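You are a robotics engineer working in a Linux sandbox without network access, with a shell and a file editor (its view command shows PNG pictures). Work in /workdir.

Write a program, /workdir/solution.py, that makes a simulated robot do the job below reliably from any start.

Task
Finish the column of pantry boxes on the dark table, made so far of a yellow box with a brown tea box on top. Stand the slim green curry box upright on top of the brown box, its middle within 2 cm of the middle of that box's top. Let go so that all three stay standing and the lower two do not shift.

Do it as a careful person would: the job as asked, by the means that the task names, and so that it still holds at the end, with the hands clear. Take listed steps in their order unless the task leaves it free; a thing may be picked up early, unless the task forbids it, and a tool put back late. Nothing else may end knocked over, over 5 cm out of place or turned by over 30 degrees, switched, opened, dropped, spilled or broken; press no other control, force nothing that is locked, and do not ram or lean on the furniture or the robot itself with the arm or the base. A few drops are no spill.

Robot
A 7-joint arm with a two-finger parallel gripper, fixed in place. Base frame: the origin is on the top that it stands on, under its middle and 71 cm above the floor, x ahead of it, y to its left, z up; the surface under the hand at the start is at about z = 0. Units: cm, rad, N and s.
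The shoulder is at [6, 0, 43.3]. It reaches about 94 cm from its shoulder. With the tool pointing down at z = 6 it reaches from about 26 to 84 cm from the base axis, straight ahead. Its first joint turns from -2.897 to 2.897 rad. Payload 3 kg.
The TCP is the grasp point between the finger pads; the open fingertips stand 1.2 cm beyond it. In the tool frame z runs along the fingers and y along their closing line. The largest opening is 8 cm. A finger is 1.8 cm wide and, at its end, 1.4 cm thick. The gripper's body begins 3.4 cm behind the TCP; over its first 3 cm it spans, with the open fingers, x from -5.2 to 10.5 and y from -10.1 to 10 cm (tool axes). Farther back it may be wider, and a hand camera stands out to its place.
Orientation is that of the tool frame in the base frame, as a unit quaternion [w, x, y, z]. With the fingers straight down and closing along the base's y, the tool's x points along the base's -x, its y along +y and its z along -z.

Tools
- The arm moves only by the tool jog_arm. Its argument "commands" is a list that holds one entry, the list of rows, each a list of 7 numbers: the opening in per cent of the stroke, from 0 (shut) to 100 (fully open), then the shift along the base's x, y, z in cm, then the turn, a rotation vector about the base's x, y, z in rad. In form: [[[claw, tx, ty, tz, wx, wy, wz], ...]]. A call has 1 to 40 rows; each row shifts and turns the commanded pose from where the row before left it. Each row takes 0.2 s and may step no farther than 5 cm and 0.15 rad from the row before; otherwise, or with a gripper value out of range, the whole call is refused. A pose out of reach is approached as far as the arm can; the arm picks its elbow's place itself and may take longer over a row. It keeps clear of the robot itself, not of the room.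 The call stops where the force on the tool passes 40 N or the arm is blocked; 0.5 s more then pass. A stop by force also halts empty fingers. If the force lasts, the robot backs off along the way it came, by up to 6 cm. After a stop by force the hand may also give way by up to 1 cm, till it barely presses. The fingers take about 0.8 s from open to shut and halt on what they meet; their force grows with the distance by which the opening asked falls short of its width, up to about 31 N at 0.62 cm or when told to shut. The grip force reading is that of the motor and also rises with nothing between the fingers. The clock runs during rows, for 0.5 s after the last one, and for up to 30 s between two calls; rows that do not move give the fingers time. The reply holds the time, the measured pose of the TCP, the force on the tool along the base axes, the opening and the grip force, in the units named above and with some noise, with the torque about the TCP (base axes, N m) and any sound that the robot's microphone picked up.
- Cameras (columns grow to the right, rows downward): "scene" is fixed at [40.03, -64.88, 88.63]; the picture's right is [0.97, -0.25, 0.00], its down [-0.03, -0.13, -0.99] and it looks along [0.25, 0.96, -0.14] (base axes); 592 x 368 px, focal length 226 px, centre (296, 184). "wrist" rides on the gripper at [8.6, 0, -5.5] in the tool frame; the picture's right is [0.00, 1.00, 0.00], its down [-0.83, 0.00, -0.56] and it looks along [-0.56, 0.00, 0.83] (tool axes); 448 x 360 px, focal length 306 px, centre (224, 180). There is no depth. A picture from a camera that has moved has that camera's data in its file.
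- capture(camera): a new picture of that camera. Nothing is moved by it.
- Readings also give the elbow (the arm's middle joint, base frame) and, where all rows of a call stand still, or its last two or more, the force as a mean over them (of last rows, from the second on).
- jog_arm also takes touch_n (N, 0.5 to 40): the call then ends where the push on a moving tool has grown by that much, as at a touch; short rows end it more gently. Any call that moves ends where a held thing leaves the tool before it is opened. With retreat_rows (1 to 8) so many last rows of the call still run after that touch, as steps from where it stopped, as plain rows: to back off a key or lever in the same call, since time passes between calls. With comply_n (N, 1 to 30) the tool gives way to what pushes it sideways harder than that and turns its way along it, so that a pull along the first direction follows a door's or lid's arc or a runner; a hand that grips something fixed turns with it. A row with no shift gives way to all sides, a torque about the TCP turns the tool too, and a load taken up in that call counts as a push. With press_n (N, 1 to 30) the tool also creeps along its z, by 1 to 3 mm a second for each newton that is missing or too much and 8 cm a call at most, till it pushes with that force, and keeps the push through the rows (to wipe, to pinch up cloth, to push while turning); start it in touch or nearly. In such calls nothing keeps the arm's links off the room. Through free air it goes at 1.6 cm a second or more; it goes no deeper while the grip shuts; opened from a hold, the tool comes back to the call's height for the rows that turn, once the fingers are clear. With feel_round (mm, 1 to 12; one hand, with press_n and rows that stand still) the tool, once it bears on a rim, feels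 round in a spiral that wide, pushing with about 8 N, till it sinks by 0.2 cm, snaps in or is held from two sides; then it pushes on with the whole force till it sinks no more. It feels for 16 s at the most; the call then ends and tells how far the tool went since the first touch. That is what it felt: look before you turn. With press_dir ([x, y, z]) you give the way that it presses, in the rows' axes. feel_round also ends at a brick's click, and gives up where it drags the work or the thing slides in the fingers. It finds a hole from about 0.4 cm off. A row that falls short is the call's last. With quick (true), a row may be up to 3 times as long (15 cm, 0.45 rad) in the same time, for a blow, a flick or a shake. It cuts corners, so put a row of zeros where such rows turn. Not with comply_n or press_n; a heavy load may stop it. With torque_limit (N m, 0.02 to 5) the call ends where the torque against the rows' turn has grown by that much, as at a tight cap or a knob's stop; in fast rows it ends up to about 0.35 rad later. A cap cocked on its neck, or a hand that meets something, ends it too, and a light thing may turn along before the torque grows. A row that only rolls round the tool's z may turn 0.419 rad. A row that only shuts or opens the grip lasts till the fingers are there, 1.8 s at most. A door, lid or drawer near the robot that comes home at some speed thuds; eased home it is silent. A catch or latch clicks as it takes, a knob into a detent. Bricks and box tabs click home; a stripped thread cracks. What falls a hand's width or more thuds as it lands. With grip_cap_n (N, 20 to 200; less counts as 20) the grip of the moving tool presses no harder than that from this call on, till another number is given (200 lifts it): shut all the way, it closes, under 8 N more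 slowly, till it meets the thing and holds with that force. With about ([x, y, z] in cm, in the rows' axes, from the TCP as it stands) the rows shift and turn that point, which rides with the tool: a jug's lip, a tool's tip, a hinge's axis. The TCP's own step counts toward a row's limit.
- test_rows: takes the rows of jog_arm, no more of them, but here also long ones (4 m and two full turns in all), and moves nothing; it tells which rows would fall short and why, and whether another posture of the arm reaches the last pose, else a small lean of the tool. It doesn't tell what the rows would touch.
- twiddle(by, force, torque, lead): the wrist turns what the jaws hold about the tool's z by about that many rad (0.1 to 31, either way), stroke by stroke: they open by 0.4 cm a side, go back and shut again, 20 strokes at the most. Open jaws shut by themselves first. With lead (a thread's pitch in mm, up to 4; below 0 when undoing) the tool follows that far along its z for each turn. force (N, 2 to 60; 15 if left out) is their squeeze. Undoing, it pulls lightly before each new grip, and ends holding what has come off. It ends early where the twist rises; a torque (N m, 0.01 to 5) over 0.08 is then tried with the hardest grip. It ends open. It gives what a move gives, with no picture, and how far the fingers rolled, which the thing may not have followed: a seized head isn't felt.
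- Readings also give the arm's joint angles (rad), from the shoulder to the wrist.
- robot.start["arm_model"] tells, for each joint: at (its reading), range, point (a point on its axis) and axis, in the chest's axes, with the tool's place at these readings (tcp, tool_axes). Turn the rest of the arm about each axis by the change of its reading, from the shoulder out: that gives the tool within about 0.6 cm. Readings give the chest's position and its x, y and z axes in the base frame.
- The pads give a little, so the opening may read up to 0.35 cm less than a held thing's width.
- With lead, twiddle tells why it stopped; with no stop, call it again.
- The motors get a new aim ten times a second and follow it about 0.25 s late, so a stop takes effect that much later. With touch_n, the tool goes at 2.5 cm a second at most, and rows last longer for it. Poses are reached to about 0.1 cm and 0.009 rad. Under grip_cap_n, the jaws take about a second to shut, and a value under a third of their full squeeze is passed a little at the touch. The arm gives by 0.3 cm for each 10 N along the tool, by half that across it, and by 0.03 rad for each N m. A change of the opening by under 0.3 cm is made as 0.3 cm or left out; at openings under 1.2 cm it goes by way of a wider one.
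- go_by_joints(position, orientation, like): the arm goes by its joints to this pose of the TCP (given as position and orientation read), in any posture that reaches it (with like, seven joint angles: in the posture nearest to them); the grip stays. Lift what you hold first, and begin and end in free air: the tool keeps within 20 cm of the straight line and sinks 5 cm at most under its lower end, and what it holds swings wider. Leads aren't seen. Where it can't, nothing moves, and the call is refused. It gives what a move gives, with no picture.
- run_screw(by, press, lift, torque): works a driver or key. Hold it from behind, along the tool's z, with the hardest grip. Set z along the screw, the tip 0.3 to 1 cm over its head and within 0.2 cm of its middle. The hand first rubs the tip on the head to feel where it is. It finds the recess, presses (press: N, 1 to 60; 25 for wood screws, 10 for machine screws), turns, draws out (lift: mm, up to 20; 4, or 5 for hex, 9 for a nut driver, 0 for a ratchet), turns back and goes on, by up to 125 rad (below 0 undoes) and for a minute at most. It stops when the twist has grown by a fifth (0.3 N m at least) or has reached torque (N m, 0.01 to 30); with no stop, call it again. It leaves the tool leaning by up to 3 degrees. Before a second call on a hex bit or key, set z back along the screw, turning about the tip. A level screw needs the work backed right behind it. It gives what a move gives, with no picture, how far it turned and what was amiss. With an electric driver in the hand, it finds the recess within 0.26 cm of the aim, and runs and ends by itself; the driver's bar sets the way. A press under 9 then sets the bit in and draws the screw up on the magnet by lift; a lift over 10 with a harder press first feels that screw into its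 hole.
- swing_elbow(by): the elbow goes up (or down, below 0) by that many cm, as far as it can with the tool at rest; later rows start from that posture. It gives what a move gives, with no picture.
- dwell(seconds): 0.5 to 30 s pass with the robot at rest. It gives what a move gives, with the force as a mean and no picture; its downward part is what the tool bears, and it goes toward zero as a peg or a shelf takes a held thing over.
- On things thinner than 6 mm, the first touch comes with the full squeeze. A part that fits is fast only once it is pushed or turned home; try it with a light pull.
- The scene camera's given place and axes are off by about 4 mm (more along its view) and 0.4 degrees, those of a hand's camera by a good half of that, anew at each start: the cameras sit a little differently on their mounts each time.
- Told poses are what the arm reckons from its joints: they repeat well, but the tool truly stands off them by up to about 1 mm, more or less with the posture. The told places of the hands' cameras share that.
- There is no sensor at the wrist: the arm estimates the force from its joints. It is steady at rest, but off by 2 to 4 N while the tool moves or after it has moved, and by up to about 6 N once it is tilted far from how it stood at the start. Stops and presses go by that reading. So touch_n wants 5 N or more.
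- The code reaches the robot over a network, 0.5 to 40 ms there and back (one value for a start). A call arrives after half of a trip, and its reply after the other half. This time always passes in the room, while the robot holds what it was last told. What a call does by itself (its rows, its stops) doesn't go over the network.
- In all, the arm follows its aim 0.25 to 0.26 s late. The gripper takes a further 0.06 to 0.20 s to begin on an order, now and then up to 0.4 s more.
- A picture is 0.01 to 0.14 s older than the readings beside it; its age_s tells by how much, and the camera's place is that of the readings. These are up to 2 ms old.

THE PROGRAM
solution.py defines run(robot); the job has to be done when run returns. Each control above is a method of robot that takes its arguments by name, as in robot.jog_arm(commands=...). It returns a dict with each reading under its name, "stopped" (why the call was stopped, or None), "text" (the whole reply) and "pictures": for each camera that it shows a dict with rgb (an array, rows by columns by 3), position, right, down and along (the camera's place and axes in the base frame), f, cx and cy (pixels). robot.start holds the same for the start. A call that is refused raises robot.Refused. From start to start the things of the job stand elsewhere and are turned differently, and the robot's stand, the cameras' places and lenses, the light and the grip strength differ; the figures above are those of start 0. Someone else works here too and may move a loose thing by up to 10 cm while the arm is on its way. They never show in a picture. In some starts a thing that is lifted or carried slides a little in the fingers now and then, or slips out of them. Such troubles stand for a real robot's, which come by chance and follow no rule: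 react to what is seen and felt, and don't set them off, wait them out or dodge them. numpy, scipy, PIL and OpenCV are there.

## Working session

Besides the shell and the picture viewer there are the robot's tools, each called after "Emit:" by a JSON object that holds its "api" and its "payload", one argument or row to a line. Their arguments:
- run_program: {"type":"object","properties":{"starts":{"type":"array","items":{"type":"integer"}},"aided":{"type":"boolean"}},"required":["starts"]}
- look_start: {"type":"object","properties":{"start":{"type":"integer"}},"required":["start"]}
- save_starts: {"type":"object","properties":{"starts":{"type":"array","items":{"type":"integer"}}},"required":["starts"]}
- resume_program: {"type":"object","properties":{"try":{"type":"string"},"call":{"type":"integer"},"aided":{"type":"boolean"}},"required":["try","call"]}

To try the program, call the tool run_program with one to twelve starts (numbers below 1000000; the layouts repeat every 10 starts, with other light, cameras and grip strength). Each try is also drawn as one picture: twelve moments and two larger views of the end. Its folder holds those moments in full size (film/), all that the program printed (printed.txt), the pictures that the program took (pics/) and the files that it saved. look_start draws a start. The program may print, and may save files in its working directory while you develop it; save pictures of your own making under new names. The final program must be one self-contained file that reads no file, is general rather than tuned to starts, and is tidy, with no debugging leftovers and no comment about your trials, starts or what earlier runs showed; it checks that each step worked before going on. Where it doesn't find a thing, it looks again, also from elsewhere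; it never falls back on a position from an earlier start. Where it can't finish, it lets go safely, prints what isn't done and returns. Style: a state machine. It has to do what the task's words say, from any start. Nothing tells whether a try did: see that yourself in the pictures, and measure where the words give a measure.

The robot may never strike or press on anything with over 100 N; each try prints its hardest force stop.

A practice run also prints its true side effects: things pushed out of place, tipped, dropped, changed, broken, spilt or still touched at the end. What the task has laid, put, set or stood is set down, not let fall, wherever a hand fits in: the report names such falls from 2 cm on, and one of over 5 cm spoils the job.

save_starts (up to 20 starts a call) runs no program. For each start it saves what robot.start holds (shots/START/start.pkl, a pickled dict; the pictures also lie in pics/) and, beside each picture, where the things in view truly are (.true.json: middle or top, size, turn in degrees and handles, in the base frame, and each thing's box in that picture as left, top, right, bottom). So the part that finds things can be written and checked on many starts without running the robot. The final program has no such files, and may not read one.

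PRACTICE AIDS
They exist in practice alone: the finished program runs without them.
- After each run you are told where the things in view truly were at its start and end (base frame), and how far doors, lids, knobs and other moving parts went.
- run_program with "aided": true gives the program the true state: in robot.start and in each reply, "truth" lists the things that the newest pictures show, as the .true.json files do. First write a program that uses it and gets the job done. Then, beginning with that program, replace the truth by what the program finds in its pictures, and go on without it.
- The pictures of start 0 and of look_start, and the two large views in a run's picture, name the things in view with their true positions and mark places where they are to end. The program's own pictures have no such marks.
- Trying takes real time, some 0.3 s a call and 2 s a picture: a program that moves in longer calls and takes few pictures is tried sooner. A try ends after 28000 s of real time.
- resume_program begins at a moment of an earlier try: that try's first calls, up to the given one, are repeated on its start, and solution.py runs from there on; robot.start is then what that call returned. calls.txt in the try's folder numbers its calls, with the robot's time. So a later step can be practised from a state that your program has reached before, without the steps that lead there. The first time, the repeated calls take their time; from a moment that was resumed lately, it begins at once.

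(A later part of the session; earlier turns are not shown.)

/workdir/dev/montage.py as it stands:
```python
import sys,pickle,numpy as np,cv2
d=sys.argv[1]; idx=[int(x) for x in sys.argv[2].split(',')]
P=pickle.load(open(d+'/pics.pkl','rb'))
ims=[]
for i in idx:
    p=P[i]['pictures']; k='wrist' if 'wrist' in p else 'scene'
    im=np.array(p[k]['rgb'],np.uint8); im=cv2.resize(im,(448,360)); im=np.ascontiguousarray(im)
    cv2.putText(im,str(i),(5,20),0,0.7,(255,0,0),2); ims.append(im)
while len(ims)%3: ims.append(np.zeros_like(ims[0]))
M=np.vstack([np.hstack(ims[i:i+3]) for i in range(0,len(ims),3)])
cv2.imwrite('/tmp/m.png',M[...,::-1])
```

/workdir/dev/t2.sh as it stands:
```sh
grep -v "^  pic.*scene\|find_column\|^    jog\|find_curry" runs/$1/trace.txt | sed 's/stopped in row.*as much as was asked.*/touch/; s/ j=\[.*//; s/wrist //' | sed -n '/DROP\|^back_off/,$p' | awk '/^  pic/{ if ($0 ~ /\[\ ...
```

```bash
cd /workdir; grep -c DROP runs/071_start*/trace.txt; grep -c DROP runs/069_start*/trace.txt; sh dev/t2.sh 071_start153 | head -20; sh dev/t2.sh 071_start148 | cut -c1-170
```

```text
runs/071_start130/trace.txt:1
runs/071_start144/trace.txt:1
runs/071_start145/trace.txt:1
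runs/071_start146/trace.txt:1
runs/071_start147/trace.txt:1
runs/071_start148/trace.txt:1
runs/071_start150/trace.txt:1
runs/071_start151/trace.txt:1
runs/071_start153/trace.txt:1
runs/071_start155/trace.txt:1
runs/069_start122/trace.txt:1
runs/069_start124/trace.txt:1
runs/069_start129/trace.txt:1
runs/069_start130/trace.txt:1
runs/069_start131/trace.txt:1
runs/069_start132/trace.txt:1
runs/069_start133/trace.txt:1
runs/069_start36/trace.txt:1
 DROP at 2 of 22 3.9
back_off t=29.2 tcp=[21.13 63.59 20.07] gap=4.48
survey t=32.4 tcp=[21.11 63.51 36. ] gap=7.98
 pic 7 ['[25.6, 57.3, 7.8] yaw-175.0 tilt25']
 find_fallen [25.56 57.42 7.85] top[ 0.04 -0.42 0.9 ] front[-0.08 0.9 0.43]
approach t=52.8 tcp=[31.38 52.62 49.01] gap=7.98
 PLAN None
drag t=52.8 tcp=[31.38 52.62 49.01] gap=7.98
 DRAG None
let_go t=52.8 tcp=[31.38 52.62 49.01] gap=7.98
 DROP at 3 of 23 5.8
back_off t=74.1 tcp=[20.78 69.98 21.91] gap=4.48
survey t=77.1 tcp=[20.81 70. 35.95] gap=7.98
 pic 17 ['[22.2, 64.2, 1.4] yaw175.0 tilt90']
 find_fallen [22.32 64.11 1.4 ] top[-0.08 -1. -0. ] front[ 0. -0. 1.]
approach t=92.7 tcp=[28.73 61.38 48.98] gap=7.98
 PLAN (([-0. , 0.69, -2.84]), ([-0. , -0.97, 0.26]), ([-0.9, 4. , 1.2]), 'goal', ([22. , 64. , 1.4]), ([-0.9 , -0.43, 0. ]), ([0., 0., 1.]), 9.0, ([ 1
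 follow_curry [21.94 64.43 1.4 ] rot[90. -4. -4.] c0.87 e0.83 v1.00
 follow_curry [22.05 64.46 1.4 ] rot[90. -4. -4.] c0.76 e0.48 v0.71
edge_in t=116.9 tcp=[22.41 68.63 7.34] gap=7.98
 STOP [23.1 67.27 4.55] F=[-1.1, -0.8, 2.4] touch
 STOP [21.31 67.38 3.88] F=[0.2, 1.0, 1.3] touch
 pic 22 ['[22.4, 64.1, 1.4] yaw175.0 tilt90']
 follow_curry [22.26 64.47 1.37] rot[90. -4. -4.] c0.77 e0.36 v0.71
take t=145.0 tcp=[23.23 66.96 2.03] gap=8.01
 pic 23 ['[22.9, 63.9, 1.4] yaw173.0 tilt90']
 find_held [2.3 0.26 1.42] rot[-58. 58. -76.] c0.78 e0.30 v0.57
 pic 24 ['[22.7, 64.3, 4.3] yaw173.0 tilt90']
 find_held [2.3 0.24 1.39] rot[-58. 58. -76.] c0.78 e0.30 v0.57
turn_over t=148.2 tcp=[23.04 67.31 4.94] gap=7.98
 pic 25 ['[21.7, 63.6, 6.0] yaw115.0 tilt90']
 find_held [2.27 0.21 1.39] rot[-58. 58. -76.] c0.74 e0.28 v0.57
 pic 26 ['[21.5, 63.6, 2.8] yaw115.0 tilt90']
 find_held [2.29 0.2 1.4 ] rot[-58. 58. -76.] c0.75 e0.29 v0.57
 STOP [24.42 64.95 2.02] F=[0.3, 2.0, -3.2] touch
 pic 27 ['[21.6, 63.6, 1.4] yaw115.0 tilt90']
 find_held [2.31 0.2 1.4 ] rot[-58. 58. -76.] c0.74 e0.31 v0.56
twist_off t=161.7 tcp=[24.39 64.85 2.01] gap=8.01
 pic 28 ['[21.4, 63.5, 1.4] yaw116.0 tilt90']
 find_held [2.49 0.17 1.69] rot[-58. 58. -76.] c0.74 e0.31 v0.56
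 pic 29 ['[21.2, 63.3, 1.4] yaw115.0 tilt90']
 find_held [2.63 0.18 2.01] rot[-58. 58. -76.] c0.73 e0.30 v0.56
 pic 30 ['[21.0, 63.3, 1.4] yaw115.0 tilt90']
 find_held [2.78 0.18 2.32] rot[-58. 58. -76.] c0.74 e0.32 v0.56
 pic 31 ['[20.7, 63.1, 1.4] yaw115.0 tilt90']
 find_held [3.06 0.2 2.73] rot[-58. 58. -76.] c0.71 e0.34 v0.56
 pic 32 ['[20.3, 62.9, 1.4] yaw115.0 tilt90']
 find_held [3.39 0.19 3.14] rot[-58. 58. -76.] c0.65 e0.35 v0.55
 pic 33 ['[19.8, 62.8, 1.4] yaw115.0 tilt90']
 find_held [3.76 0.19 3.5 ] rot[-58. 58. -76.] c0.60 e0.35 v0.54
 pic 34 ['[19.2, 62.5, 1.4] yaw115.0 tilt90']
 find_held [4.39 0.21 3.95] rot[-58. 58. -76.] c0.56 e0.37 v0.49
 pic 35 ['[18.8, 62.2, 1.4] yaw115.0 tilt90']
 find_held [4.71 0.15 4.38] rot[-58. 58. -76.] c0.53 e0.33 v0.47
 pic 36 ['[18.9, 62.2, 1.4] yaw115.0 tilt90']
 find_held [4.71 0.14 4.56] rot[-58. 58. -76.] c0.55 e0.33 v0.48
 find_held [4.58 0.17 4.95] rot[-58. 58. -76.] c0.54 e0.34 v0.49
survey t=211.8 tcp=[25.7 65.49 36.03] gap=8.01
 find_fallen [18.96 62.13 1.4 ] top[-0.91 -0.42 -0. ] front[-0. 0. 1.]
approach t=230.4 tcp=[25.37 59.76 49. ] gap=8.01
 PLAN (([0. , 0.69, 6.24]), ([ 0. , -0.97, -0.26]), ([0.9, 4. , 1.2]), 'goal', ([28., 66., 8.]), ([0., 0., 1.]), ([-1., 0., 0.]), 16.0, ([ 0.73, 0.23,
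 follow_curry [19.26 62.59 1.4 ] rot[ 79. -51. -51.] c0.71 e0.54 v0.71
 follow_curry [19.31 62.59 1.4 ] rot[ 79. -51. -51.] c0.61 e0.72 v1.00
edge_in t=252.7 tcp=[12.3 59.37 7.36] gap=8.01
 STOP [13.93 59.23 4.57] F=[-0.4, 0.5, 1.5] touch
 STOP [13.27 60.79 3.94] F=[0.1, -0.9, -0.6] touch
 follow_curry [19.47 62.54 1.38] rot[ 79. -50. -50.] c0.72 e0.59 v1.00
take t=281.6 tcp=[14.14 59.36 2.07] gap=8.01
 pic 45 ['[19.2, 62.0, 1.4] yaw117.0 tilt90']
 find_held [-5.71 0.09 2.06] rot[-80. 80. -61.] c0.64 e0.29 v0.79
 pic 46 ['[19.0, 62.3, 4.3] yaw117.0 tilt90']
 find_held [-5.76 0.09 2.04] rot[-80. 80. -61.] c0.75 e0.35 v0.79
turn_over t=285.0 tcp=[13.92 59.75 4.96] gap=7.98
back_off t=293.2 tcp=[26.5 65.49 28.28] gap=7.0
survey t=295.7 tcp=[26.46 65.43 36.03] gap=8.01
 pic 48 ['[35.8, 79.4, 1.4] yaw-37.0 tilt90']
 find_fallen [35.87 79.27 1.4 ] top[0.61 0.79 0. ] front[ 0. -0. 1.]
approach t=310.1 tcp=[28.44 63.03 48.92] gap=8.01
 PLAN (([ 0. , 0.69, -6.24]), ([ 0. , -0.97, 0.26]), ([ 0.9, -4. , 1.2]), 'goal', ([20. , 64. , 1.4]), ([-0.92, -0.38, 0. ]), ([0., 0., 1.]), 16.0, ([
 follow_curry [35.77 79.82 1.4 ] rot[ 36. 106. 106.] c0.60 e0.47 v0.71
 follow_curry [35.99 79.93 1.4 ] rot[ 36. 106. 106.] c0.77 e0.72 v1.00
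edge_in t=347.4 tcp=[31.26 73.59 7.29] gap=8.01
 STOP [31.45 75.52 4.59] F=[-0.2, -0.6, 0.0] touch
 STOP [32.98 74.51 3.88] F=[0.8, 0.9, 1.8] touch
 pic 53 ['[35.6, 79.7, 1.4] yaw-40.0 tilt90']
 follow_curry [35.9 80.29 1.41] rot[ 38. 104. 104.] c0.86 e0.66 v1.00
take t=378.4 tcp=[31.61 75.79 1.92] gap=8.01
 pic 54 ['[35.5, 80.1, 1.4] yaw-42.0 tilt90']
 find_held [-5.89 0.19 1.98] rot[-58. -58. 76.] c0.86 e0.43 v0.81
 pic 55 ['[35.5, 80.3, 3.2] yaw-42.0 tilt98']
 find_held [-5.55 0.21 2.93] rot[-52. -52. 79.] c0.90 e0.68 v0.98
turn_over t=381.6 tcp=[31.74 76.11 4.7 ] gap=7.98
 pic 56 ['[20.3, 64.4, 5.8] yaw113.0 tilt90']
 find_held [-5.53 0.25 2.95] rot[-52. -52. 79.] c0.90 e0.64 v0.99
 pic 57 ['[20.3, 64.4, 2.5] yaw113.0 tilt90']
 find_held [-5.54 0.25 2.95] rot[-52. -52. 79.] c0.91 e0.65 v0.99
 STOP [25.69 66.69 2.1 ] F=[0.0, 2.0, -3.0] touch
 pic 58 ['[20.3, 64.4, 1.5] yaw112.0 tilt90']
 find_held [-4.65 0.41 2.51] rot[-52. -52. 79.] c0.81 e0.42 v0.92
twist_off t=400.4 tcp=[25.68 66.65 2.09] gap=8.01
 pic 59 ['[19.9, 64.3, 1.4] yaw112.0 tilt90']
 find_held [-4.71 0.4 2.83] rot[-52. -52. 79.] c0.82 e0.41 v0.93
 pic 60 ['[19.4, 64.1, 1.4] yaw112.0 tilt90']
 find_held [-5.08 0.71 3.4 ] rot[-52. -52. 79.] c0.77 e0.42 v0.95
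 pic 61 ['[19.1, 64.0, 1.4] yaw112.0 tilt90']
 find_held [-5.08 0.81 3.43] rot[-52. -52. 79.] c0.76 e0.46 v0.93
 pic 62 ['[18.8, 63.8, 1.4] yaw113.0 tilt90']
 find_held [-5.09 0.91 3.69] rot[-52. -52. 79.] c0.71 e0.44 v0.93
 pic 63 ['[18.4, 63.6, 1.4] yaw112.0 tilt90']
 find_held [-5.82 0.74 1.71] rot[-69. -69. 69.] c0.67 e0.18 v0.69
 pic 64 ['[16.9, 63.0, 1.4] yaw112.0 tilt90']
 find_held [-5.66 1.13 1.79] rot[-69. -69. 69.] c0.59 e0.24 v0.68
 pic 65 ['[15.9, 62.6, 1.4] yaw112.0 tilt90']
 find_held [-6.44 0.63 1.58] rot[-78. -78. 64.] c0.70 e0.25 v0.60
 pic 66 ['[15.8, 62.6, 1.4] yaw112.0 tilt90']
 find_held [-4.17 0.49 -0.09] rot[-86. -86. 57.] c0.68 e0.21 v0.48
 pic 67 ['[16.1, 62.5, 1.4] yaw112.0 tilt90']
 find_held [-2.73 0.66 -0.36] rot[-80. -80. 61.] c0.71 e0.23 v0.56
 pic 68 ['[15.3, 62.5, 1.4] yaw112.0 tilt90']
 find_held [-3.05 0.52 -0.03] rot[-78. -78. 63.] c0.78 e0.23 v0.60
 STOP [18.79 64.19 4.05] F=[-1.8, 0.6, 3.3] stopped in row 8: the force on the tool passed its limit at 42 N (the readings are from after the stop); t
 pic 69 ['[15.7, 62.3, 1.4] yaw113.0 tilt90']
 find_held [-3.1 0.73 2.48] rot[-64. -64. 73.] c0.77 e0.33 v0.90
 pic 70 ['[15.8, 62.4, 1.4] yaw113.0 tilt90']
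 find_held [-2.07 0.59 3.72] rot[-53. -53. 78.] c0.86 e0.52 v0.99
 find_held [-1.96 0.59 4.08] rot[-53. -53. 78.] c0.86 e0.54 v1.00
 find_held [-1.81 0.64 4.29] rot[-53. -53. 78.] c0.87 e0.57 v1.00
 find_held [-1.72 0.63 4.55] rot[-53. -53. 78.] c0.87 e0.57 v1.00
survey t=488.8 tcp=[19.94 64.87 36.03] gap=8.01
 find_fallen [15.89 62.31 1.4 ] top[-0.92 -0.38 -0. ] front[-0. -0. 1.]
approach t=504.4 tcp=[22.44 60.23 49.01] gap=8.01
 PLAN (([0. , 0.69, 6.24]), ([ 0. , -0.97, -0.26]), ([0.9, 4. , 1.2]), 'goal', ([24., 66., 8.]), ([0., 0., 1.]), ([-1., 0., 0.]), 16.0, ([ 0.8 , 0.25,
 follow_curry [16.16 62.77 1.4 ] rot[ 78. -52. -52.] c0.72 e0.54 v0.71
 follow_curry [16.27 62.78 1.4 ] rot[ 79. -52. -52.] c0.49 e0.67 v1.00
edge_in t=522.3 tcp=[ 9.02 59.9 7.34] gap=8.01
 STOP [10.81 59.62 4.55] F=[-0.5, 0.2, 1.5] touch
 STOP [10.17 61.14 3.87] F=[-1.0, -0.4, 0.4] touch
 pic 80 ['[15.9, 62.2, 1.4] yaw114.0 tilt90']
 follow_curry [16.45 62.8 1.38] rot[ 79. -52. -52.] c0.38 e0.54 v0.99
take t=551.1 tcp=[11.04 59.71 1.94] gap=8.01
 pic 81 ['[16.3, 62.1, 1.4] yaw115.0 tilt90']
 find_held [-5.1 -0.01 -0.07] rot[-90. 90. -53.] c0.17 e0.14 v0.03
twist_off t=553.6 tcp=[11.04 59.71 1.93] gap=8.01
 pic 82 ['[16.6, 62.2, 1.4] yaw115.0 tilt90']
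 find_held [-4.49 -0.39 1.05] rot[-95. 95. -48.] c0.31 e0.15 v0.12
 pic 83 ['[16.7, 62.3, 1.4] yaw115.0 tilt90']
 find_held [-4.27 0.28 2.89] rot[-97. 97. -46.] c0.46 e0.21 v0.38
 STOP [ 9.79 58.96 1.39] F=[0.0, -1.3, -0.4] stopped in row 4: the force on the tool passed its limit at 40 N (the readings are from after the stop); 
 pic 84 ['[16.2, 61.9, 1.4] yaw115.0 tilt90']
 find_held [-6.84 -0.09 -1.09] rot[-81. 81. -61.] c-0.53 e0.04 v0.00
 pic 85 ['[16.6, 62.3, 1.4] yaw115.0 tilt90']
 find_held [-5.39 -0.2 1.18] rot[-95. 95. -48.] c0.16 e0.11 v0.12
 pic 86 ['[16.9, 62.4, 1.4] yaw115.0 tilt90']
 find_held [-6.73 0.28 4.1 ] rot[-97. 97. -46.] c0.32 e0.26 v0.53
 pic 87 ['[17.3, 62.5, 1.4] yaw115.0 tilt90']
 find_held [-7.11 0.32 3.41] rot[-87. 87. -56.] c0.60 e0.35 v0.90
 pic 88 ['[17.3, 62.3, 1.4] yaw114.0 tilt90']
 find_held [-5.65 0.37 6.35] rot[-103. 103. -39.] c0.52 e0.44 v0.94
 pic 89 ['[14.2, 60.9, 1.4] yaw113.0 tilt90']
 find_held [-7.03 0.64 1.96] rot[-93. 93. -50.] c0.19 e0.20 v0.17
 pic 90 ['[14.2, 60.9, 1.4] yaw112.0 tilt90']
 find_held [-4.88 0.85 5.88] rot[-103. 103. -39.] c0.49 e0.32 v0.85
 find_held [-4.47 1.29 3.42] rot[-103. 103. -39.] c0.50 e0.16 v0.32
 STOP [ 0.91 55.11 1.42] F=[0.0, -0.8, -0.3] stopped in row 11: the arm was blocked (forearm on something outside); the commanded pose is now the meas
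 STOP [ 0.79 55.18 1.56] F=[-0.5, -1.0, -1.2] stopped in row 4: the arm was blocked; the commanded pose is now the measured one
 find_held [-0.22 1.09 -0.89] rot[-98. 98. -45.] c0.28 e0.01 v0.00
 STOP [ 0.84 55.26 1.65] F=[0.2, 0.6, -1.1] stopped in row 4: the arm was blocked; the commanded pose is now the measured one
 find_held [-0.22 1.07 -1.02] rot[-97. 97. -46.] c0.28 e0.01 v0.00
 STOP [ 1.15 55.31 1.73] F=[0.7, -1.0, 0.2] stopped in row 4: the force on the tool passed its limit at 40 N (the readings are from after the stop); t
 find_held [ 0.11 1.08 -0.82] rot[-99. 99. -44.] c0.48 e0.01 v0.00
 STOP [ 1.01 55.4 2.12] F=[-0.2, -1.0, 0.8] stopped in row 8: the arm was blocked (forearm on something outside); the commanded pose is now the measur
 find_held [-4.3 0.84 -0.27] rot[-91. 91. -52.] c0.17 e0.03 v0.03
 find_held [ 0.32 1.04 -0.53] rot[-100. 100. -42.] c0.46 e0.01 v0.01
 find_held [-0.02 0.91 0.19] rot[-102. 102. -40.] c0.44 e0.05 v0.02
 find_held [-5.03 1.22 3.43] rot[-101. 101. -41.] c0.47 e0.22 v0.34
 STOP [ 0.7 55.15 2.21] F=[-1.2, -0.9, 0.1] stopped in row 5: the arm was blocked; the commanded pose is now the measured one
 find_held [-1.67 0.72 0.01] rot[-98. 98. -45.] c0.39 e0.07 v0.04
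 find_held [-0.02 1.11 1.18] rot[-106. 106. -35.] c0.44 e0.07 v0.07
 STOP [ 0. 54.7 2.93] F=[-0.1, 0.0, -1.8] stopped in row 8: the arm was blocked (forearm on something outside); the commanded pose is now the measured
 STOP [-0.05 54.71 2.89] F=[-0.6, -1.3, 0.7] stopped in row 4: the arm was blocked; the commanded pose is now the measured one
 find_held [-1.18 1.13 0.12] rot[-98. 98. -44.] c0.41 e0.07 v0.04
 STOP [ 0.16 55.05 3.37] F=[-1.0, -1.1, -0.4] stopped in row 4: the arm was blocked (forearm on something outside); the commanded pose is now the meas
 find_held [ 0.23 1.03 -0.36] rot[-99. 99. -43.] c0.24 e0.03 v0.01
 STOP [ 0.17 55.16 3.49] F=[-1.7, -1.5, -1.1] 934]
the forearm leant on something, up to 15 N
chest position: [-0.02, -0.03, 43.31]
chest axes: [[1.0, 0.0, -0.0001], [0.0, 1.0, 0.0001], [0.0001, -
 find_held [-0.96 0.92 1.71] rot[-105. 105. -37.] c0.26 e0.12 v0.13
 STOP [ 0.19 55.11 3.46] F=[-1.8, 0.1, -1.3] 934]
the forearm leant on something, up to 19 N
chest position: [-0.02, -0.03, 43.31]
chest axes: [[1.0, 0.0, -0.0001], [0.0, 1.0, 0.0003], [0.0001, -
 find_held [-0.95 0.96 1.48] rot[-104. 104. -38.] c0.21 e0.10 v0.11
 STOP [ 0.1 55.15 3.46] F=[-1.2, 0.1, 0.4] stopped in row 4: the arm was blocked; the commanded pose is now the measured one
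 find_held [-4.77 1.5 4.53] rot[-106. 106. -35.] c0.32 e0.16 v0.44
 STOP [ 0.14 55.2 3.5 ] F=[-1.0, -1.8, 0.0] of: [0.0, -5.934]
the forearm leant on something, up to 11 N
chest position: [-0.02, -0.02, 43.31]
chest axes: [[1.0, 0.0, 0.0], [0.0, 1.0, 0.0], [0.
 find_held [-4.98 1.14 4.76] rot[-106. 106. -35.] c0.30 e0.16 v0.49
 STOP [ 0.19 55.21 3.54] F=[-0.7, -0.6, -1.3] stopped in row 4: the arm was blocked; the commanded pose is now the measured one
 find_held [-4.38 1.43 4.55] rot[-106. 106. -35.] c0.34 e0.18 v0.46
 STOP [-0.13 55.11 3.49] F=[-0.5, -0.9, -0.9] stopped in row 4: the arm was blocked; the commanded pose is now the measured one
 find_held [-5.05 1.49 3.86] rot[-102. 102. -40.] c0.40 e0.19 v0.39
 STOP [ 0.04 55.45 3.84] F=[-0.1, -2.5, -1.4] 934]
the forearm leant on something, up to 22 N
chest position: [-0.02, -0.03, 43.31]
chest axes: [[1.0, 0.0, -0.0001], [0.0, 1.0, 0.0003], [0.0001, -
 find_held [-4.36 1.38 4.85] rot[-106. 106. -35.] c0.31 e0.21 v0.53
 STOP [-0.06 55.36 3.81] F=[-0.9, -2.3, -1.8] 934]
the forearm leant on something, up to 29 N
chest position: [-0.02, -0.04, 43.31]
chest axes: [[1.0, 0.0, -0.0001], [0.0, 1.0, 0.0004], [0.0001, -
 find_held [-4.39 1.4 4.8 ] rot[-106. 106. -35.] c0.28 e0.20 v0.51
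 STOP [-0.22 55.06 3.5 ] F=[-3.0, 1.5, -0.8] stopped in row 4: the force on the tool passed its limit at 40 N (the readings are from after the stop); 
 find_held [-4.27 1.61 3.36] rot[-102. 102. -40.] c0.39 e0.17 v0.33
 STOP [ 0. 55.27 3.79] F=[-0.9, -0.6, -2.4] stopped in row 4: the arm was blocked (forearm on something outside); the commanded pose is now the measur
 find_held [-4.46 1.4 4.8 ] rot[-106. 106. -35.] c0.34 e0.21 v0.51
 STOP [-0.04 55.25 3.79] F=[-2.6, -0.9, 0.4] of: [0.0, -5.934]
the forearm leant on something, up to 10 N
chest position: [-0.02, -0.02, 43.31]
chest axes: [[1.0, 0.0, 0.0], [0.0, 1.0, 0.0], [0.
 find_held [-4.41 1.42 4.78] rot[-106. 106. -35.] c0.26 e0.21 v0.50
 STOP [ 0.01 55.33 3.83] F=[-1.7, -0.9, -0.9] ints allow a turn about the tool's z of: [0.0, -5.934]
chest position: [-0.02, -0.02, 43.31]
chest axes: [[1.0, 0.0001, 0.0], [-0.0001, 1.0, 0.0], [0.
 find_held [-4.42 1.42 4.86] rot[-106. 106. -35.] c0.29 e0.21 v0.51
 STOP [-0.2 55.19 3.74] F=[-0.2, 0.4, -1.1] stopped in row 4: the arm was blocked; the commanded pose is now the measured one
 find_held [-4.2 1.27 4.52] rot[-106. 106. -35.] c0.34 e0.21 v0.47
 STOP [-0.16 55.32 3.83] F=[0.2, -1.2, -2.4] .0, -5.934]
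the forearm leant on something, up to 10 N
chest position: [-0.02, -0.02, 43.31]
chest axes: [[1.0, 0.0, 0.0], [0.0, 1.0, 0.0001], [0.0, -
 find_held [-4.32 1.43 4.71] rot[-106. 106. -35.] c0.31 e0.20 v0.50
 STOP [-0.15 55.23 3.83] F=[-0.6, 0.0, -0.6] .0, -5.934]
the forearm leant on something, up to 13 N
chest position: [-0.02, -0.02, 43.31]
chest axes: [[1.0, 0.0, 0.0], [0.0, 1.0, 0.0001], [0.0, -
 find_held [-4.38 1.2 4.71] rot[-106. 106. -35.] c0.33 e0.22 v0.50
 STOP [-0.16 55.38 3.82] F=[-2.0, -1.0, -0.6] .0, -5.934]
the forearm leant on something, up to 22 N
chest position: [-0.02, -0.02, 43.31]
chest axes: [[1.0, 0.0, 0.0], [0.0, 1.0, 0.0001], [0.0, -
 find_held [-4.14 1.29 4.58] rot[-106. 106. -35.] c0.31 e0.21 v0.49
 STOP [-0.24 55.27 3.87] F=[-1.2, 0.4, -0.8] 934]
the forearm leant on something, up to 16 N
chest position: [-0.02, -0.02, 43.31]
chest axes: [[1.0, 0.0001, 0.0], [-0.0001, 1.0, 0.0001], [0.0, -
 find_held [-4.26 1.35 4.65] rot[-106. 106. -35.] c0.33 e0.20 v0.49
 STOP [-0.14 55.37 3.99] F=[-1.9, -0.5, -0.1] 934]
the forearm leant on something, up to 16 N
chest position: [-0.02, -0.03, 43.31]
chest axes: [[1.0, 0.0, -0.0001], [0.0, 1.0, 0.0002], [0.0001, -
 find_held [-1.15 1.07 1.83] rot[-103. 103. -39.] c0.24 e0.13 v0.15
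 STOP [-0.26 55.19 3.75] F=[1.1, -2.2, 0.5] stopped in row 4: the arm was blocked; the commanded pose is now the measured one
 find_held [-4.87 1.45 4.22] rot[-103. 103. -39.] c0.34 e0.21 v0.44
 STOP [-0.17 55.3 3.87] F=[-1.6, 1.3, -1.5] 0.0, -5.934]
the forearm leant on something, up to 9 N
chest position: [-0.02, -0.02, 43.31]
chest axes: [[1.0, 0.0, 0.0], [0.0, 1.0, 0.0001], [0.0, -
 find_held [-4.87 1.42 4.29] rot[-103. 103. -40.] c0.34 e0.22 v0.47
 STOP [-0.16 55.21 3.77] F=[-1.1, -1.5, -1.9] .0, -5.934]
the forearm leant on something, up to 12 N
chest position: [-0.02, -0.03, 43.31]
chest axes: [[1.0, 0.0, 0.0], [0.0, 1.0, 0.0001], [0.0, -
 find_held [-4.18 1.26 4.53] rot[-106. 106. -35.] c0.36 e0.22 v0.48
 STOP [-0.05 54.92 4.77] F=[-1.4, 0.3, -1.5] stopped in row 4: the arm was blocked; the commanded pose is now the measured one
 find_held [-0.48 1.24 2.24] rot[-105. 105. -37.] c0.15 e0.13 v0.19
```

```bash
cd /workdir && cat > dev/slips.py <<'EOF'
import glob,re,sys
for f in sorted(glob.glob('/workdir/runs/*/trace.txt')):
    L=open(f).read().split('\n'); state=None; drop=False
    for i,l in enumerate(L):
        if 'DROP' in l: drop=True
        m=re.match(r'(\w+) t=([\d.]+) tcp=(\[.*?\])',l)
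        if not m: continue
        if m[1]=='back_off':
            if not drop and state[1] in('carry','place','lift'):
                nxt=next((x for x in L[i:] if re.match(r"  pic \d+ wrist \['",x)),'')
                ff=next((x for x in L[i:] if 'find_curry' in x),'')
                print(f.split('/')[3],state[1],state[3],'->',m[3],nxt[14:70] or ff[:70])
            drop=False
        state=m
EOF
python dev/slips.py; python dev/montage.py runs/071_start148 45,80,81,82,55,63
```

```text
021_start207 carry [28.49 61.76 17.74] -> [28.92 63.03 26.89]  ['[26.8, 62.7, 8.0] yaw180.0 tilt0']
023_start211 carry [20.3  57.15 16.19] -> [22.41 59.07 32.76]    find_curry [14.33 64.46  8.  ] rot[ 0.  0. 84.] c0.51 e0.31 v0.72
023_start216 carry [18.52 61.22 16.25] -> [29.82 61.01 44.67]    find_curry [18.28 46.63  1.4 ] rot[-88. -23.  23.] c0.31 e0.24 v0.6
023_start218 place [30.16 60.85 44.56] -> [30.13 53.31 44.51]    find_curry [30.58 67.16  1.4 ] rot[-90.  -1.   1.] c0.72 e0.66 v0.1
023_start220 carry [11.73 65.4  16.2 ] -> [15.3  64.78 32.27]    find_curry [54.93 26.43  8.  ] rot[ 0.  0. -3.] c0.19 e0.23 v1.00
023_start221 place [29.14 61.02 44.97] -> [29.14 55.32 45.03]    find_curry [15.39 57.09  4.  ] rot[ -4. -90.  -4.] c0.63 e0.78 v0.9
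023_start222 carry [25.95 75.32 16.23] -> [29.54 63.45 41.92]    find_curry [28.94 64.92  8.  ] rot[ 0.  0. -7.] c0.95 e0.85 v1.00
030_start221 carry [20.69 57.12 16.17] -> [19.52 57.89 29.85] ['[9.8, 69.7, 2.7] yaw-118.0 tilt83']
030_start36 carry [18.69 61.27 16.24] -> [22.76 57.29 40.94]  ['[20.7, 45.9, 1.4] yaw-171.0 tilt90']
067_start220 lift [33.14 64.75  6.29] -> [33.28 65.31  9.63] ['[27.0, 65.3, 4.0] yaw89.0 tilt90']
067_start220 carry [21.91 66.31 16.18] -> [23.7  57.17 45.03]  ['[23.4, 69.6, 1.4] yaw180.0 tilt90']
070_start137 carry [28.37 61.91 17.22] -> [28.26 58.64 38.03]  ['[29.1, 59.2, 8.0] yaw179.0 tilt0']
070_start139 carry [31.19 68.49 16.15] -> [31.24 69.65 22.7 ] ['[31.4, 69.4, 8.0] yaw-178.0 tilt0']
070_start139 carry [31.44 69.81 16.16] -> [31.06 65.24 34.91]  ['[31.3, 66.1, 8.0] yaw-179.0 tilt0']
070_start140 carry [11.87 65.56 16.12] -> [16.98 59.58 41.44] ['[16.4, 60.2, 8.0] yaw-180.0 tilt0']
070_start140 carry [16.21 60.56 16.21] -> [19.19 57.04 40.34]  ['[19.0, 57.5, 8.0] yaw-179.0 tilt0']
```

View /tmp/m.png

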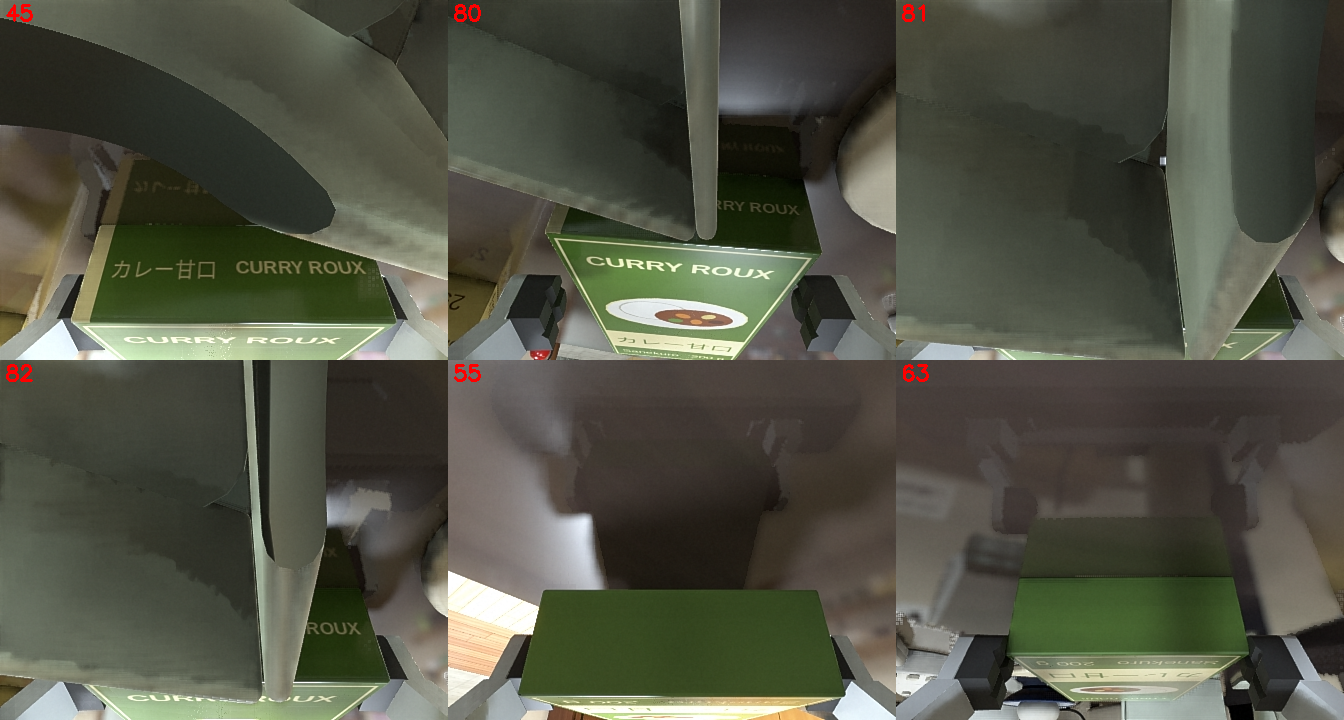

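```bash
cd /workdir && cat > dev/t3.sh <<'EOF'
sh dev/t2.sh $1 ${2:-150} | awk '/^twist_off/{tw=1; n=0; print; next} /^[a-z]/{ if(tw && last) print "   ...("n" cycles) " last; tw=0; last=""} { if(tw){ if($0 ~ /pic/) {last=$0}; if($0 ~ /find_held/) n++; if ($0 ~ /STOP/) print substr($0,1,110)} else print}' | grep -v "follow_curry\|touch$"
EOF
sh dev/t3.sh 071_start130; echo; sh dev/t3.sh 071_start144
```

```text
 DROP at 9 of 23 4.2
back_off t=33.9 tcp=[14.26 63.03 32.4 ] gap=4.49
survey t=36.3 tcp=[14.24 62.98 38.39] gap=8.0
 pic 7 ['[15.2, 51.6, 1.4] yaw161.0 tilt90']
 find_fallen [15.21 51.55 1.4 ] top[-0.32 -0.95 0. ] front[ 0. -0. 1.]
approach t=60.8 tcp=[22.24 49.15 48.97] gap=8.0
 PLAN (([ 0. , 0.79, -6.62]), ([ 0. , -0.87, 0.5 ]), ([0.9, 4. , 1.2]), 'goal', ([20. , 34. , 1.4]), ([-0.95, 0.32, 0. ]), ([0., 0., 1.]), np.float64(
edge_in t=96.5 tcp=[18.18 60.44 6.88] gap=8.0
 pic 14 ['[14.8, 51.6, 1.4] yaw164.0 tilt90']
take t=127.2 tcp=[16.27 58.26 2.37] gap=8.01
 pic 15 ['[14.6, 51.7, 1.4] yaw165.0 tilt90']
 find_held [-4.22 -0.39 0.05] rot[-70. -70. 69.] c0.72 e0.20 v0.63
twist_off t=130.7 tcp=[16.26 58.24 2.34] gap=8.0
   ...(17 cycles)  pic 31 ['[13.6, 47.7, 1.4] yaw167.0 tilt90']
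survey t=221.8 tcp=[16.06 57.79 36.02] gap=8.0
 pic 34 ['[13.6, 47.7, 1.4] yaw168.0 tilt90']
 find_fallen [13.55 47.6 1.4 ] top[-0.22 -0.98 0. ] front[-0. 0. 1.]
approach t=245.3 tcp=[20.6 45.27 49.01] gap=8.0
 PLAN None
drag t=245.3 tcp=[20.6 45.27 49.01] gap=8.0
 DRAG (([13.15, 47.83, 4.23]), ([ 0.71, -0.41, -0.57]), ([ 0., 11., 0.]), ([ 1.71, 0.24, -0. , 2.03, -0.7 , 1.58, -0.65]))
survey t=287.6 tcp=[13.17 58.92 35.99] gap=8.0
 pic 40 ['[13.6, 50.2, 1.4] yaw168.0 tilt90']
 find_fallen [13.59 50.19 1.4 ] top[-0.21 -0.98 0. ] front[0. 0. 1.]
approach t=311.3 tcp=[20.64 47.9 48.98] gap=8.0
 PLAN (([-0. , 0.79, -6.62]), ([-0. , -0.87, 0.5 ]), ([-0.9, -4. , 1.2]), 'goal', ([20. , 34. , 1.4]), ([ 0.98, -0.21, 0. ]), ([0., 0., 1.]), np.float
edge_in t=345.2 tcp=[15.88 59.23 6.89] gap=8.0
 pic 47 ['[13.4, 50.3, 1.4] yaw169.0 tilt90']
take t=373.6 tcp=[14.21 56.58 2.35] gap=8.0
 pic 48 ['[13.1, 50.2, 1.4] yaw170.0 tilt90']
 find_held [ 5.35 -0.19 3.86] rot[-47. 47. -81.] c0.64 e0.36 v0.56
 pic 49 ['[12.6, 50.3, 4.4] yaw170.0 tilt90']
 find_held [ 5.27 -0.21 3.87] rot[-47. 47. -81.] c0.63 e0.34 v0.56
turn_over t=376.8 tcp=[13.66 56.6 5.3 ] gap=8.0
 pic 50 ['[19.7, 33.8, 5.7] yaw-102.0 tilt90']
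 find_held [ 5.3 -0.15 3.84] rot[-47. 47. -81.] c0.81 e0.34 v0.56
 pic 51 ['[19.9, 33.9, 2.4] yaw-102.0 tilt90']
 find_held [ 5.3 -0.17 3.84] rot[-47. 47. -81.] c0.82 e0.34 v0.56
 pic 52 ['[19.8, 33.9, 1.4] yaw-102.0 tilt90']
 find_held [ 5.28 -0.15 3.85] rot[-47. 47. -81.] c0.82 e0.34 v0.56
twist_off t=396.9 tcp=[13.62 35.25 2.33] gap=8.0
   ...(7 cycles)  pic 57 ['[22.2, 33.4, 1.4] yaw-102.0 tilt90']
survey t=432.3 tcp=[10.95 35.81 35.97] gap=8.0
 find_fallen [22.2 33.34 1.4 ] top[ 0.98 -0.21 -0. ] front[ 0. -0. 1.]
approach t=447.7 tcp=[28.24 29.91 48.96] gap=8.0
 PLAN (([0. , 0.79, 6.62]), ([ 0. , -0.87, -0.5 ]), ([-0.9, 4. , 1.2]), 'goal', ([22., 34., 8.]), ([0., 0., 1.]), ([ 0.5 , -0.87, 0. ]), 9.0, ([ 0.7 ,
 pic 65 ['[17.0, 35.9, 1.4] yaw-102.0 tilt90']
survey t=468.1 tcp=[31.06 30.99 35.97] gap=8.0
 pic 67 ['[14.1, 37.4, 1.4] yaw-102.0 tilt90']
 find_fallen [14.13 37.39 1.4 ] top[ 0.98 -0.21 0. ] front[-0. -0. 1.]
approach t=487.3 tcp=[20.74 35.32 48.99] gap=8.0
 PLAN (([-0. , 0.79, 0.18]), ([-0. , -0.87, 0.5 ]), ([-0.9, 4. , 1.2]), 'goal', ([22. , 34. , 1.4]), ([-0.98, 0.21, 0. ]), ([0., 0., 1.]), 24.0, ([ 1.
edge_in t=519.9 tcp=[11.73 38.22 6.94] gap=8.0
 pic 72 ['[14.2, 38.0, 1.4] yaw-102.0 tilt90']
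take t=548.0 tcp=[14.59 38.49 2.3 ] gap=8.0
 pic 73 ['[14.4, 38.5, 1.4] yaw-102.0 tilt90']
 find_held [-0.39 -0.16 0.58] rot[-47. 47. -81.] c0.74 e0.33 v0.61
 pic 74 ['[14.1, 38.2, 4.3] yaw-102.0 tilt90']
 find_held [-0.37 -0.14 0.6 ] rot[-47. 47. -81.] c0.75 e0.33 v0.61
turn_over t=551.1 tcp=[14.31 38.18 5.16] gap=8.0
back_off t=559.0 tcp=[21.86 34.02 26.23] gap=2.44
survey t=562.3 tcp=[21.83 33.98 36. ] gap=7.98
 pic 76 ['[22.3, 34.2, 1.4] yaw73.0 tilt90']
 find_fallen [22.35 34.21 1.4 ] top[-0.95 0.3 0. ] front[ 0. -0. 1.]
approach t=581.6 tcp=[28.42 30.83 48.99] gap=7.98
 PLAN (([0. , 0.78, 7.01]), ([ 0. , -0.71, -0.71]), ([-0.9, -4. , 1.2]), 'goal', ([16., 36., 8.]), ([0., 0., 1.]), ([ 0.87, -0.5 , 0. ]), 16.0, ([ 1.6
edge_in t=594.0 tcp=[12.21 37.71 5.97] gap=7.98
take t=624.2 tcp=[15.79 35.6 1.98] gap=8.0
 pic 82 ['[22.3, 33.8, 1.4] yaw75.0 tilt90']
 find_held [ 4.68 -0.15 5.18] rot[-101. -101. 42.] c0.78 e0.34 v0.77
 pic 83 ['[22.3, 33.5, 4.4] yaw75.0 tilt90']
 find_held [ 4.63 -0.14 5.19] rot[-101. -101. 42.] c0.78 e0.33 v0.77
turn_over t=627.3 tcp=[15.74 35.22 4.97] gap=8.0
 pic 84 ['[15.6, 35.9, 12.7] yaw60.0 tilt1']
 find_held [ 4.56 -0.16 5.21] rot[-101. -101. 42.] c0.73 e0.35 v0.77
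 pic 85 ['[15.9, 35.9, 9.4] yaw60.0 tilt1']
 find_held [ 4.54 -0.17 5.23] rot[-101. -101. 42.] c0.74 e0.35 v0.77
 pic 86 ['[15.7, 36.0, 8.0] yaw60.0 tilt0']
 find_held [ 4.57 -0.19 5.23] rot[-101. -101. 42.] c0.75 e0.35 v0.77
twist_off t=646.5 tcp=[16.32 35.64 14.77] gap=8.0

 DROP at 4 of 23 0.2
back_off t=28.7 tcp=[18.83 65.61 23.69] gap=4.48
survey t=31.8 tcp=[18.85 65.57 35.98] gap=7.99
 pic 7 ['[4.7, 70.8, 3.1] yaw-81.0 tilt93']
 find_fallen [ 4.87 70.82 2.72] top[-0.99 -0.14 -0.05] front[ 0.02 0.24 -0.97]
approach t=47.7 tcp=[10.68 70.61 49.01] gap=7.99
 PLAN (([ 0. , -0.69, -6.24]), ([0. , 0.97, 0.26]), ([0.9, 4. , 1.2]), 'goal', ([18. , 68. , 1.4]), ([-0.99, -0.14, 0. ]), ([ 0., 0., -1.]), 9.0, ([ 1
edge_in t=76.1 tcp=[11.87 70.45 8.99] gap=7.99
 pic 12 ['[5.4, 70.0, 3.0] yaw-62.0 tilt92']
 pic 13 ['[5.3, 70.2, 3.0] yaw-57.0 tilt93']
 pic 14 ['[5.3, 70.2, 2.9] yaw-52.0 tilt95']
take t=144.3 tcp=[ 9.4 73.28 4.84] gap=7.99
 STOP [ 9.39 73.47 4.96] F=[-0.6, 0.8, 2.4] stopped in row 1: the force on the tool passed its limit at 40 N (the readings are from after the stop); t
twist_off t=146.1 tcp=[ 9.39 73.46 4.93] gap=7.99
   ...(6 cycles)  pic 17 ['[2.2, 71.6, 2.9] yaw-44.0 tilt98']
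survey t=177.3 tcp=[10.77 72.47 35.98] gap=7.99
 find_fallen [ 2.36 71.53 2.77] top[-0.7 -0.7 -0.13] front[ 0.04 0.15 -0.99]
approach t=191.0 tcp=[ 8.26 71.76 48.95] gap=7.99
 PLAN (([-0. , -0.69, 6.24]), ([-0. , 0.97, -0.26]), ([0.9, 4. , 1.2]), 'goal', ([20., 64., 8.]), ([0., 0., 1.]), ([ 1., -0., 0.]), 16.0, ([ 1.08, 0.3
edge_in t=212.6 tcp=[-2.85 65.35 7.57] gap=7.99
 pic 27 ['[2.5, 71.6, 2.9] yaw-41.0 tilt98']
 pic 28 ['[2.9, 71.5, 2.9] yaw-38.0 tilt98']
take t=262.0 tcp=[ 0.02 67.04 2.5 ] gap=8.02
 pic 29 ['[3.4, 71.5, 3.0] yaw-38.0 tilt102']
 find_held [-6.08 -0.49 -0.11] rot[66. 66. 71.] c0.64 e0.17 v0.49
twist_off t=265.1 tcp=[ 0.05 67.01 2.49] gap=7.99
   ...(5 cycles)  pic 33 ['[2.4, 69.8, 2.5] yaw-39.0 tilt96']
survey t=300.7 tcp=[-4.64 61.05 36.02] gap=7.99
 find_fallen [ 2.77 69.91 1.4 ] top[-0.61 -0.79 0. ] front[-0. -0. -1.]
approach t=319.9 tcp=[ 8.61 69.92 48.99] gap=7.99
 PLAN (([-0. , -0.69, 6.24]), ([-0. , 0.97, -0.26]), ([ 0.9, -4. , 1.2]), 'goal', ([22., 64., 8.]), ([0., 0., 1.]), ([ 1., -0., 0.]), 16.0, ([ 1.02, 0
edge_in t=337.9 tcp=[-1.56 64.41 7.44] gap=7.99
 pic 41 ['[2.1, 69.9, 2.5] yaw-42.0 tilt97']
 pic 42 ['[1.8, 70.3, 2.6] yaw-43.0 tilt97']
 pic 43 ['[1.5, 70.8, 2.6] yaw-43.0 tilt98']
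twist_off t=394.1 tcp=[-2.55 66.89 4.29] gap=7.99
   ...(3 cycles)  pic 45 ['[2.0, 71.5, 2.6] yaw-44.0 tilt96']
survey t=415.4 tcp=[-2.25 67.05 35.98] gap=7.99
 find_fallen [ 2.18 71.52 2.52] top[-0.7 -0.7 -0.11] front[ 0.04 0.12 -0.99]
approach t=434.5 tcp=[ 8.1 71.76 48.95] gap=7.99
 PLAN (([ 0. , -0.69, 3.96]), ([0. , 0.97, 0.26]), ([-0.9, -4. , 1.2]), 'goal', ([20. , 64. , 1.4]), ([-0.97, 0.26, 0. ]), ([ 0., 0., -1.]), 9.0, ([1.
edge_in t=458.1 tcp=[ 0.42 69.08 8.14] gap=7.99
 pic 53 ['[1.9, 71.8, 2.6] yaw-45.0 tilt96']
take t=488.7 tcp=[-1.16 69.8 3.77] gap=8.02
 pic 54 ['[1.5, 72.4, 2.6] yaw-47.0 tilt98']
 find_held [-4.03 -0.19 0.55] rot[57. 57. 77.] c0.76 e0.45 v0.59
 pic 55 ['[1.1, 72.4, 4.3] yaw-46.0 tilt98']
 find_held [-4.03 -0.21 0.56] rot[57. 57. 77.] c0.78 e0.45 v0.59
turn_over t=491.9 tcp=[-1.52 69.78 5.43] gap=7.99
 pic 56 ['[19.8, 64.3, 5.7] yaw-105.0 tilt86']
 find_held [-4.08 -0.15 0.88] rot[60. 60. 75.] c0.81 e0.43 v0.65
 STOP [16.35 65.19 4.37] F=[0.7, 1.0, 0.9] stopped in row 15: the held thing left the tool; the commanded pose is now the measured one
back_off t=501.2 tcp=[16.35 65.19 4.37] gap=4.0
survey t=505.9 tcp=[16.34 65.17 36.1 ] gap=7.99
 pic 58 ['[19.7, 64.2, 1.4] yaw-105.0 tilt90']
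 find_fallen [19.89 64.14 1.4 ] top[-0.97 0.26 0. ] front[-0. 0. -1.]
approach t=525.6 tcp=[26.22 62.3 49. ] gap=7.99
 PLAN (([-0. , -0.69, 6.24]), ([-0. , 0.97, -0.26]), ([ 0.9, -4. , 1.2]), 'goal', ([20., 64., 8.]), ([0., 0., 1.]), ([0.87, 0.5 , 0. ]), 16.0, ([ 1.57
edge_in t=543.6 tcp=[12.61 65.77 7.39] gap=7.99
 pic 63 ['[19.7, 64.3, 1.4] yaw-106.0 tilt90']
take t=571.7 tcp=[14.28 66.5 2.02] gap=7.99
 pic 64 ['[20.0, 64.6, 1.4] yaw-107.0 tilt90']
 find_held [-5.78 -0.01 2.04] rot[80. 80. 61.] c0.86 e0.38 v0.79
 pic 65 ['[19.8, 65.0, 4.4] yaw-107.0 tilt90']
 find_held [-5.9 -0.08 2.09] rot[80. 80. 61.] c0.82 e0.49 v0.80
turn_over t=575.1 tcp=[14.06 66.81 4.93] gap=7.99
 pic 66 ['[20.0, 63.9, 12.7] yaw120.0 tilt0']
 find_held [-5.74 0. 2.09] rot[80. 80. 61.] c0.88 e0.44 v0.81
 pic 67 ['[20.0, 64.1, 9.3] yaw120.0 tilt0']
 find_held [-5.78 0.03 2.08] rot[80. 80. 61.] c0.87 e0.44 v0.81
 pic 68 ['[20.0, 64.0, 8.0] yaw120.0 tilt0']
 find_held [-5.74 0.02 2.08] rot[80. 80. 61.] c0.88 e0.44 v0.81
twist_off t=594.6 tcp=[19.54 63.71 14.07] gap=7.99
```

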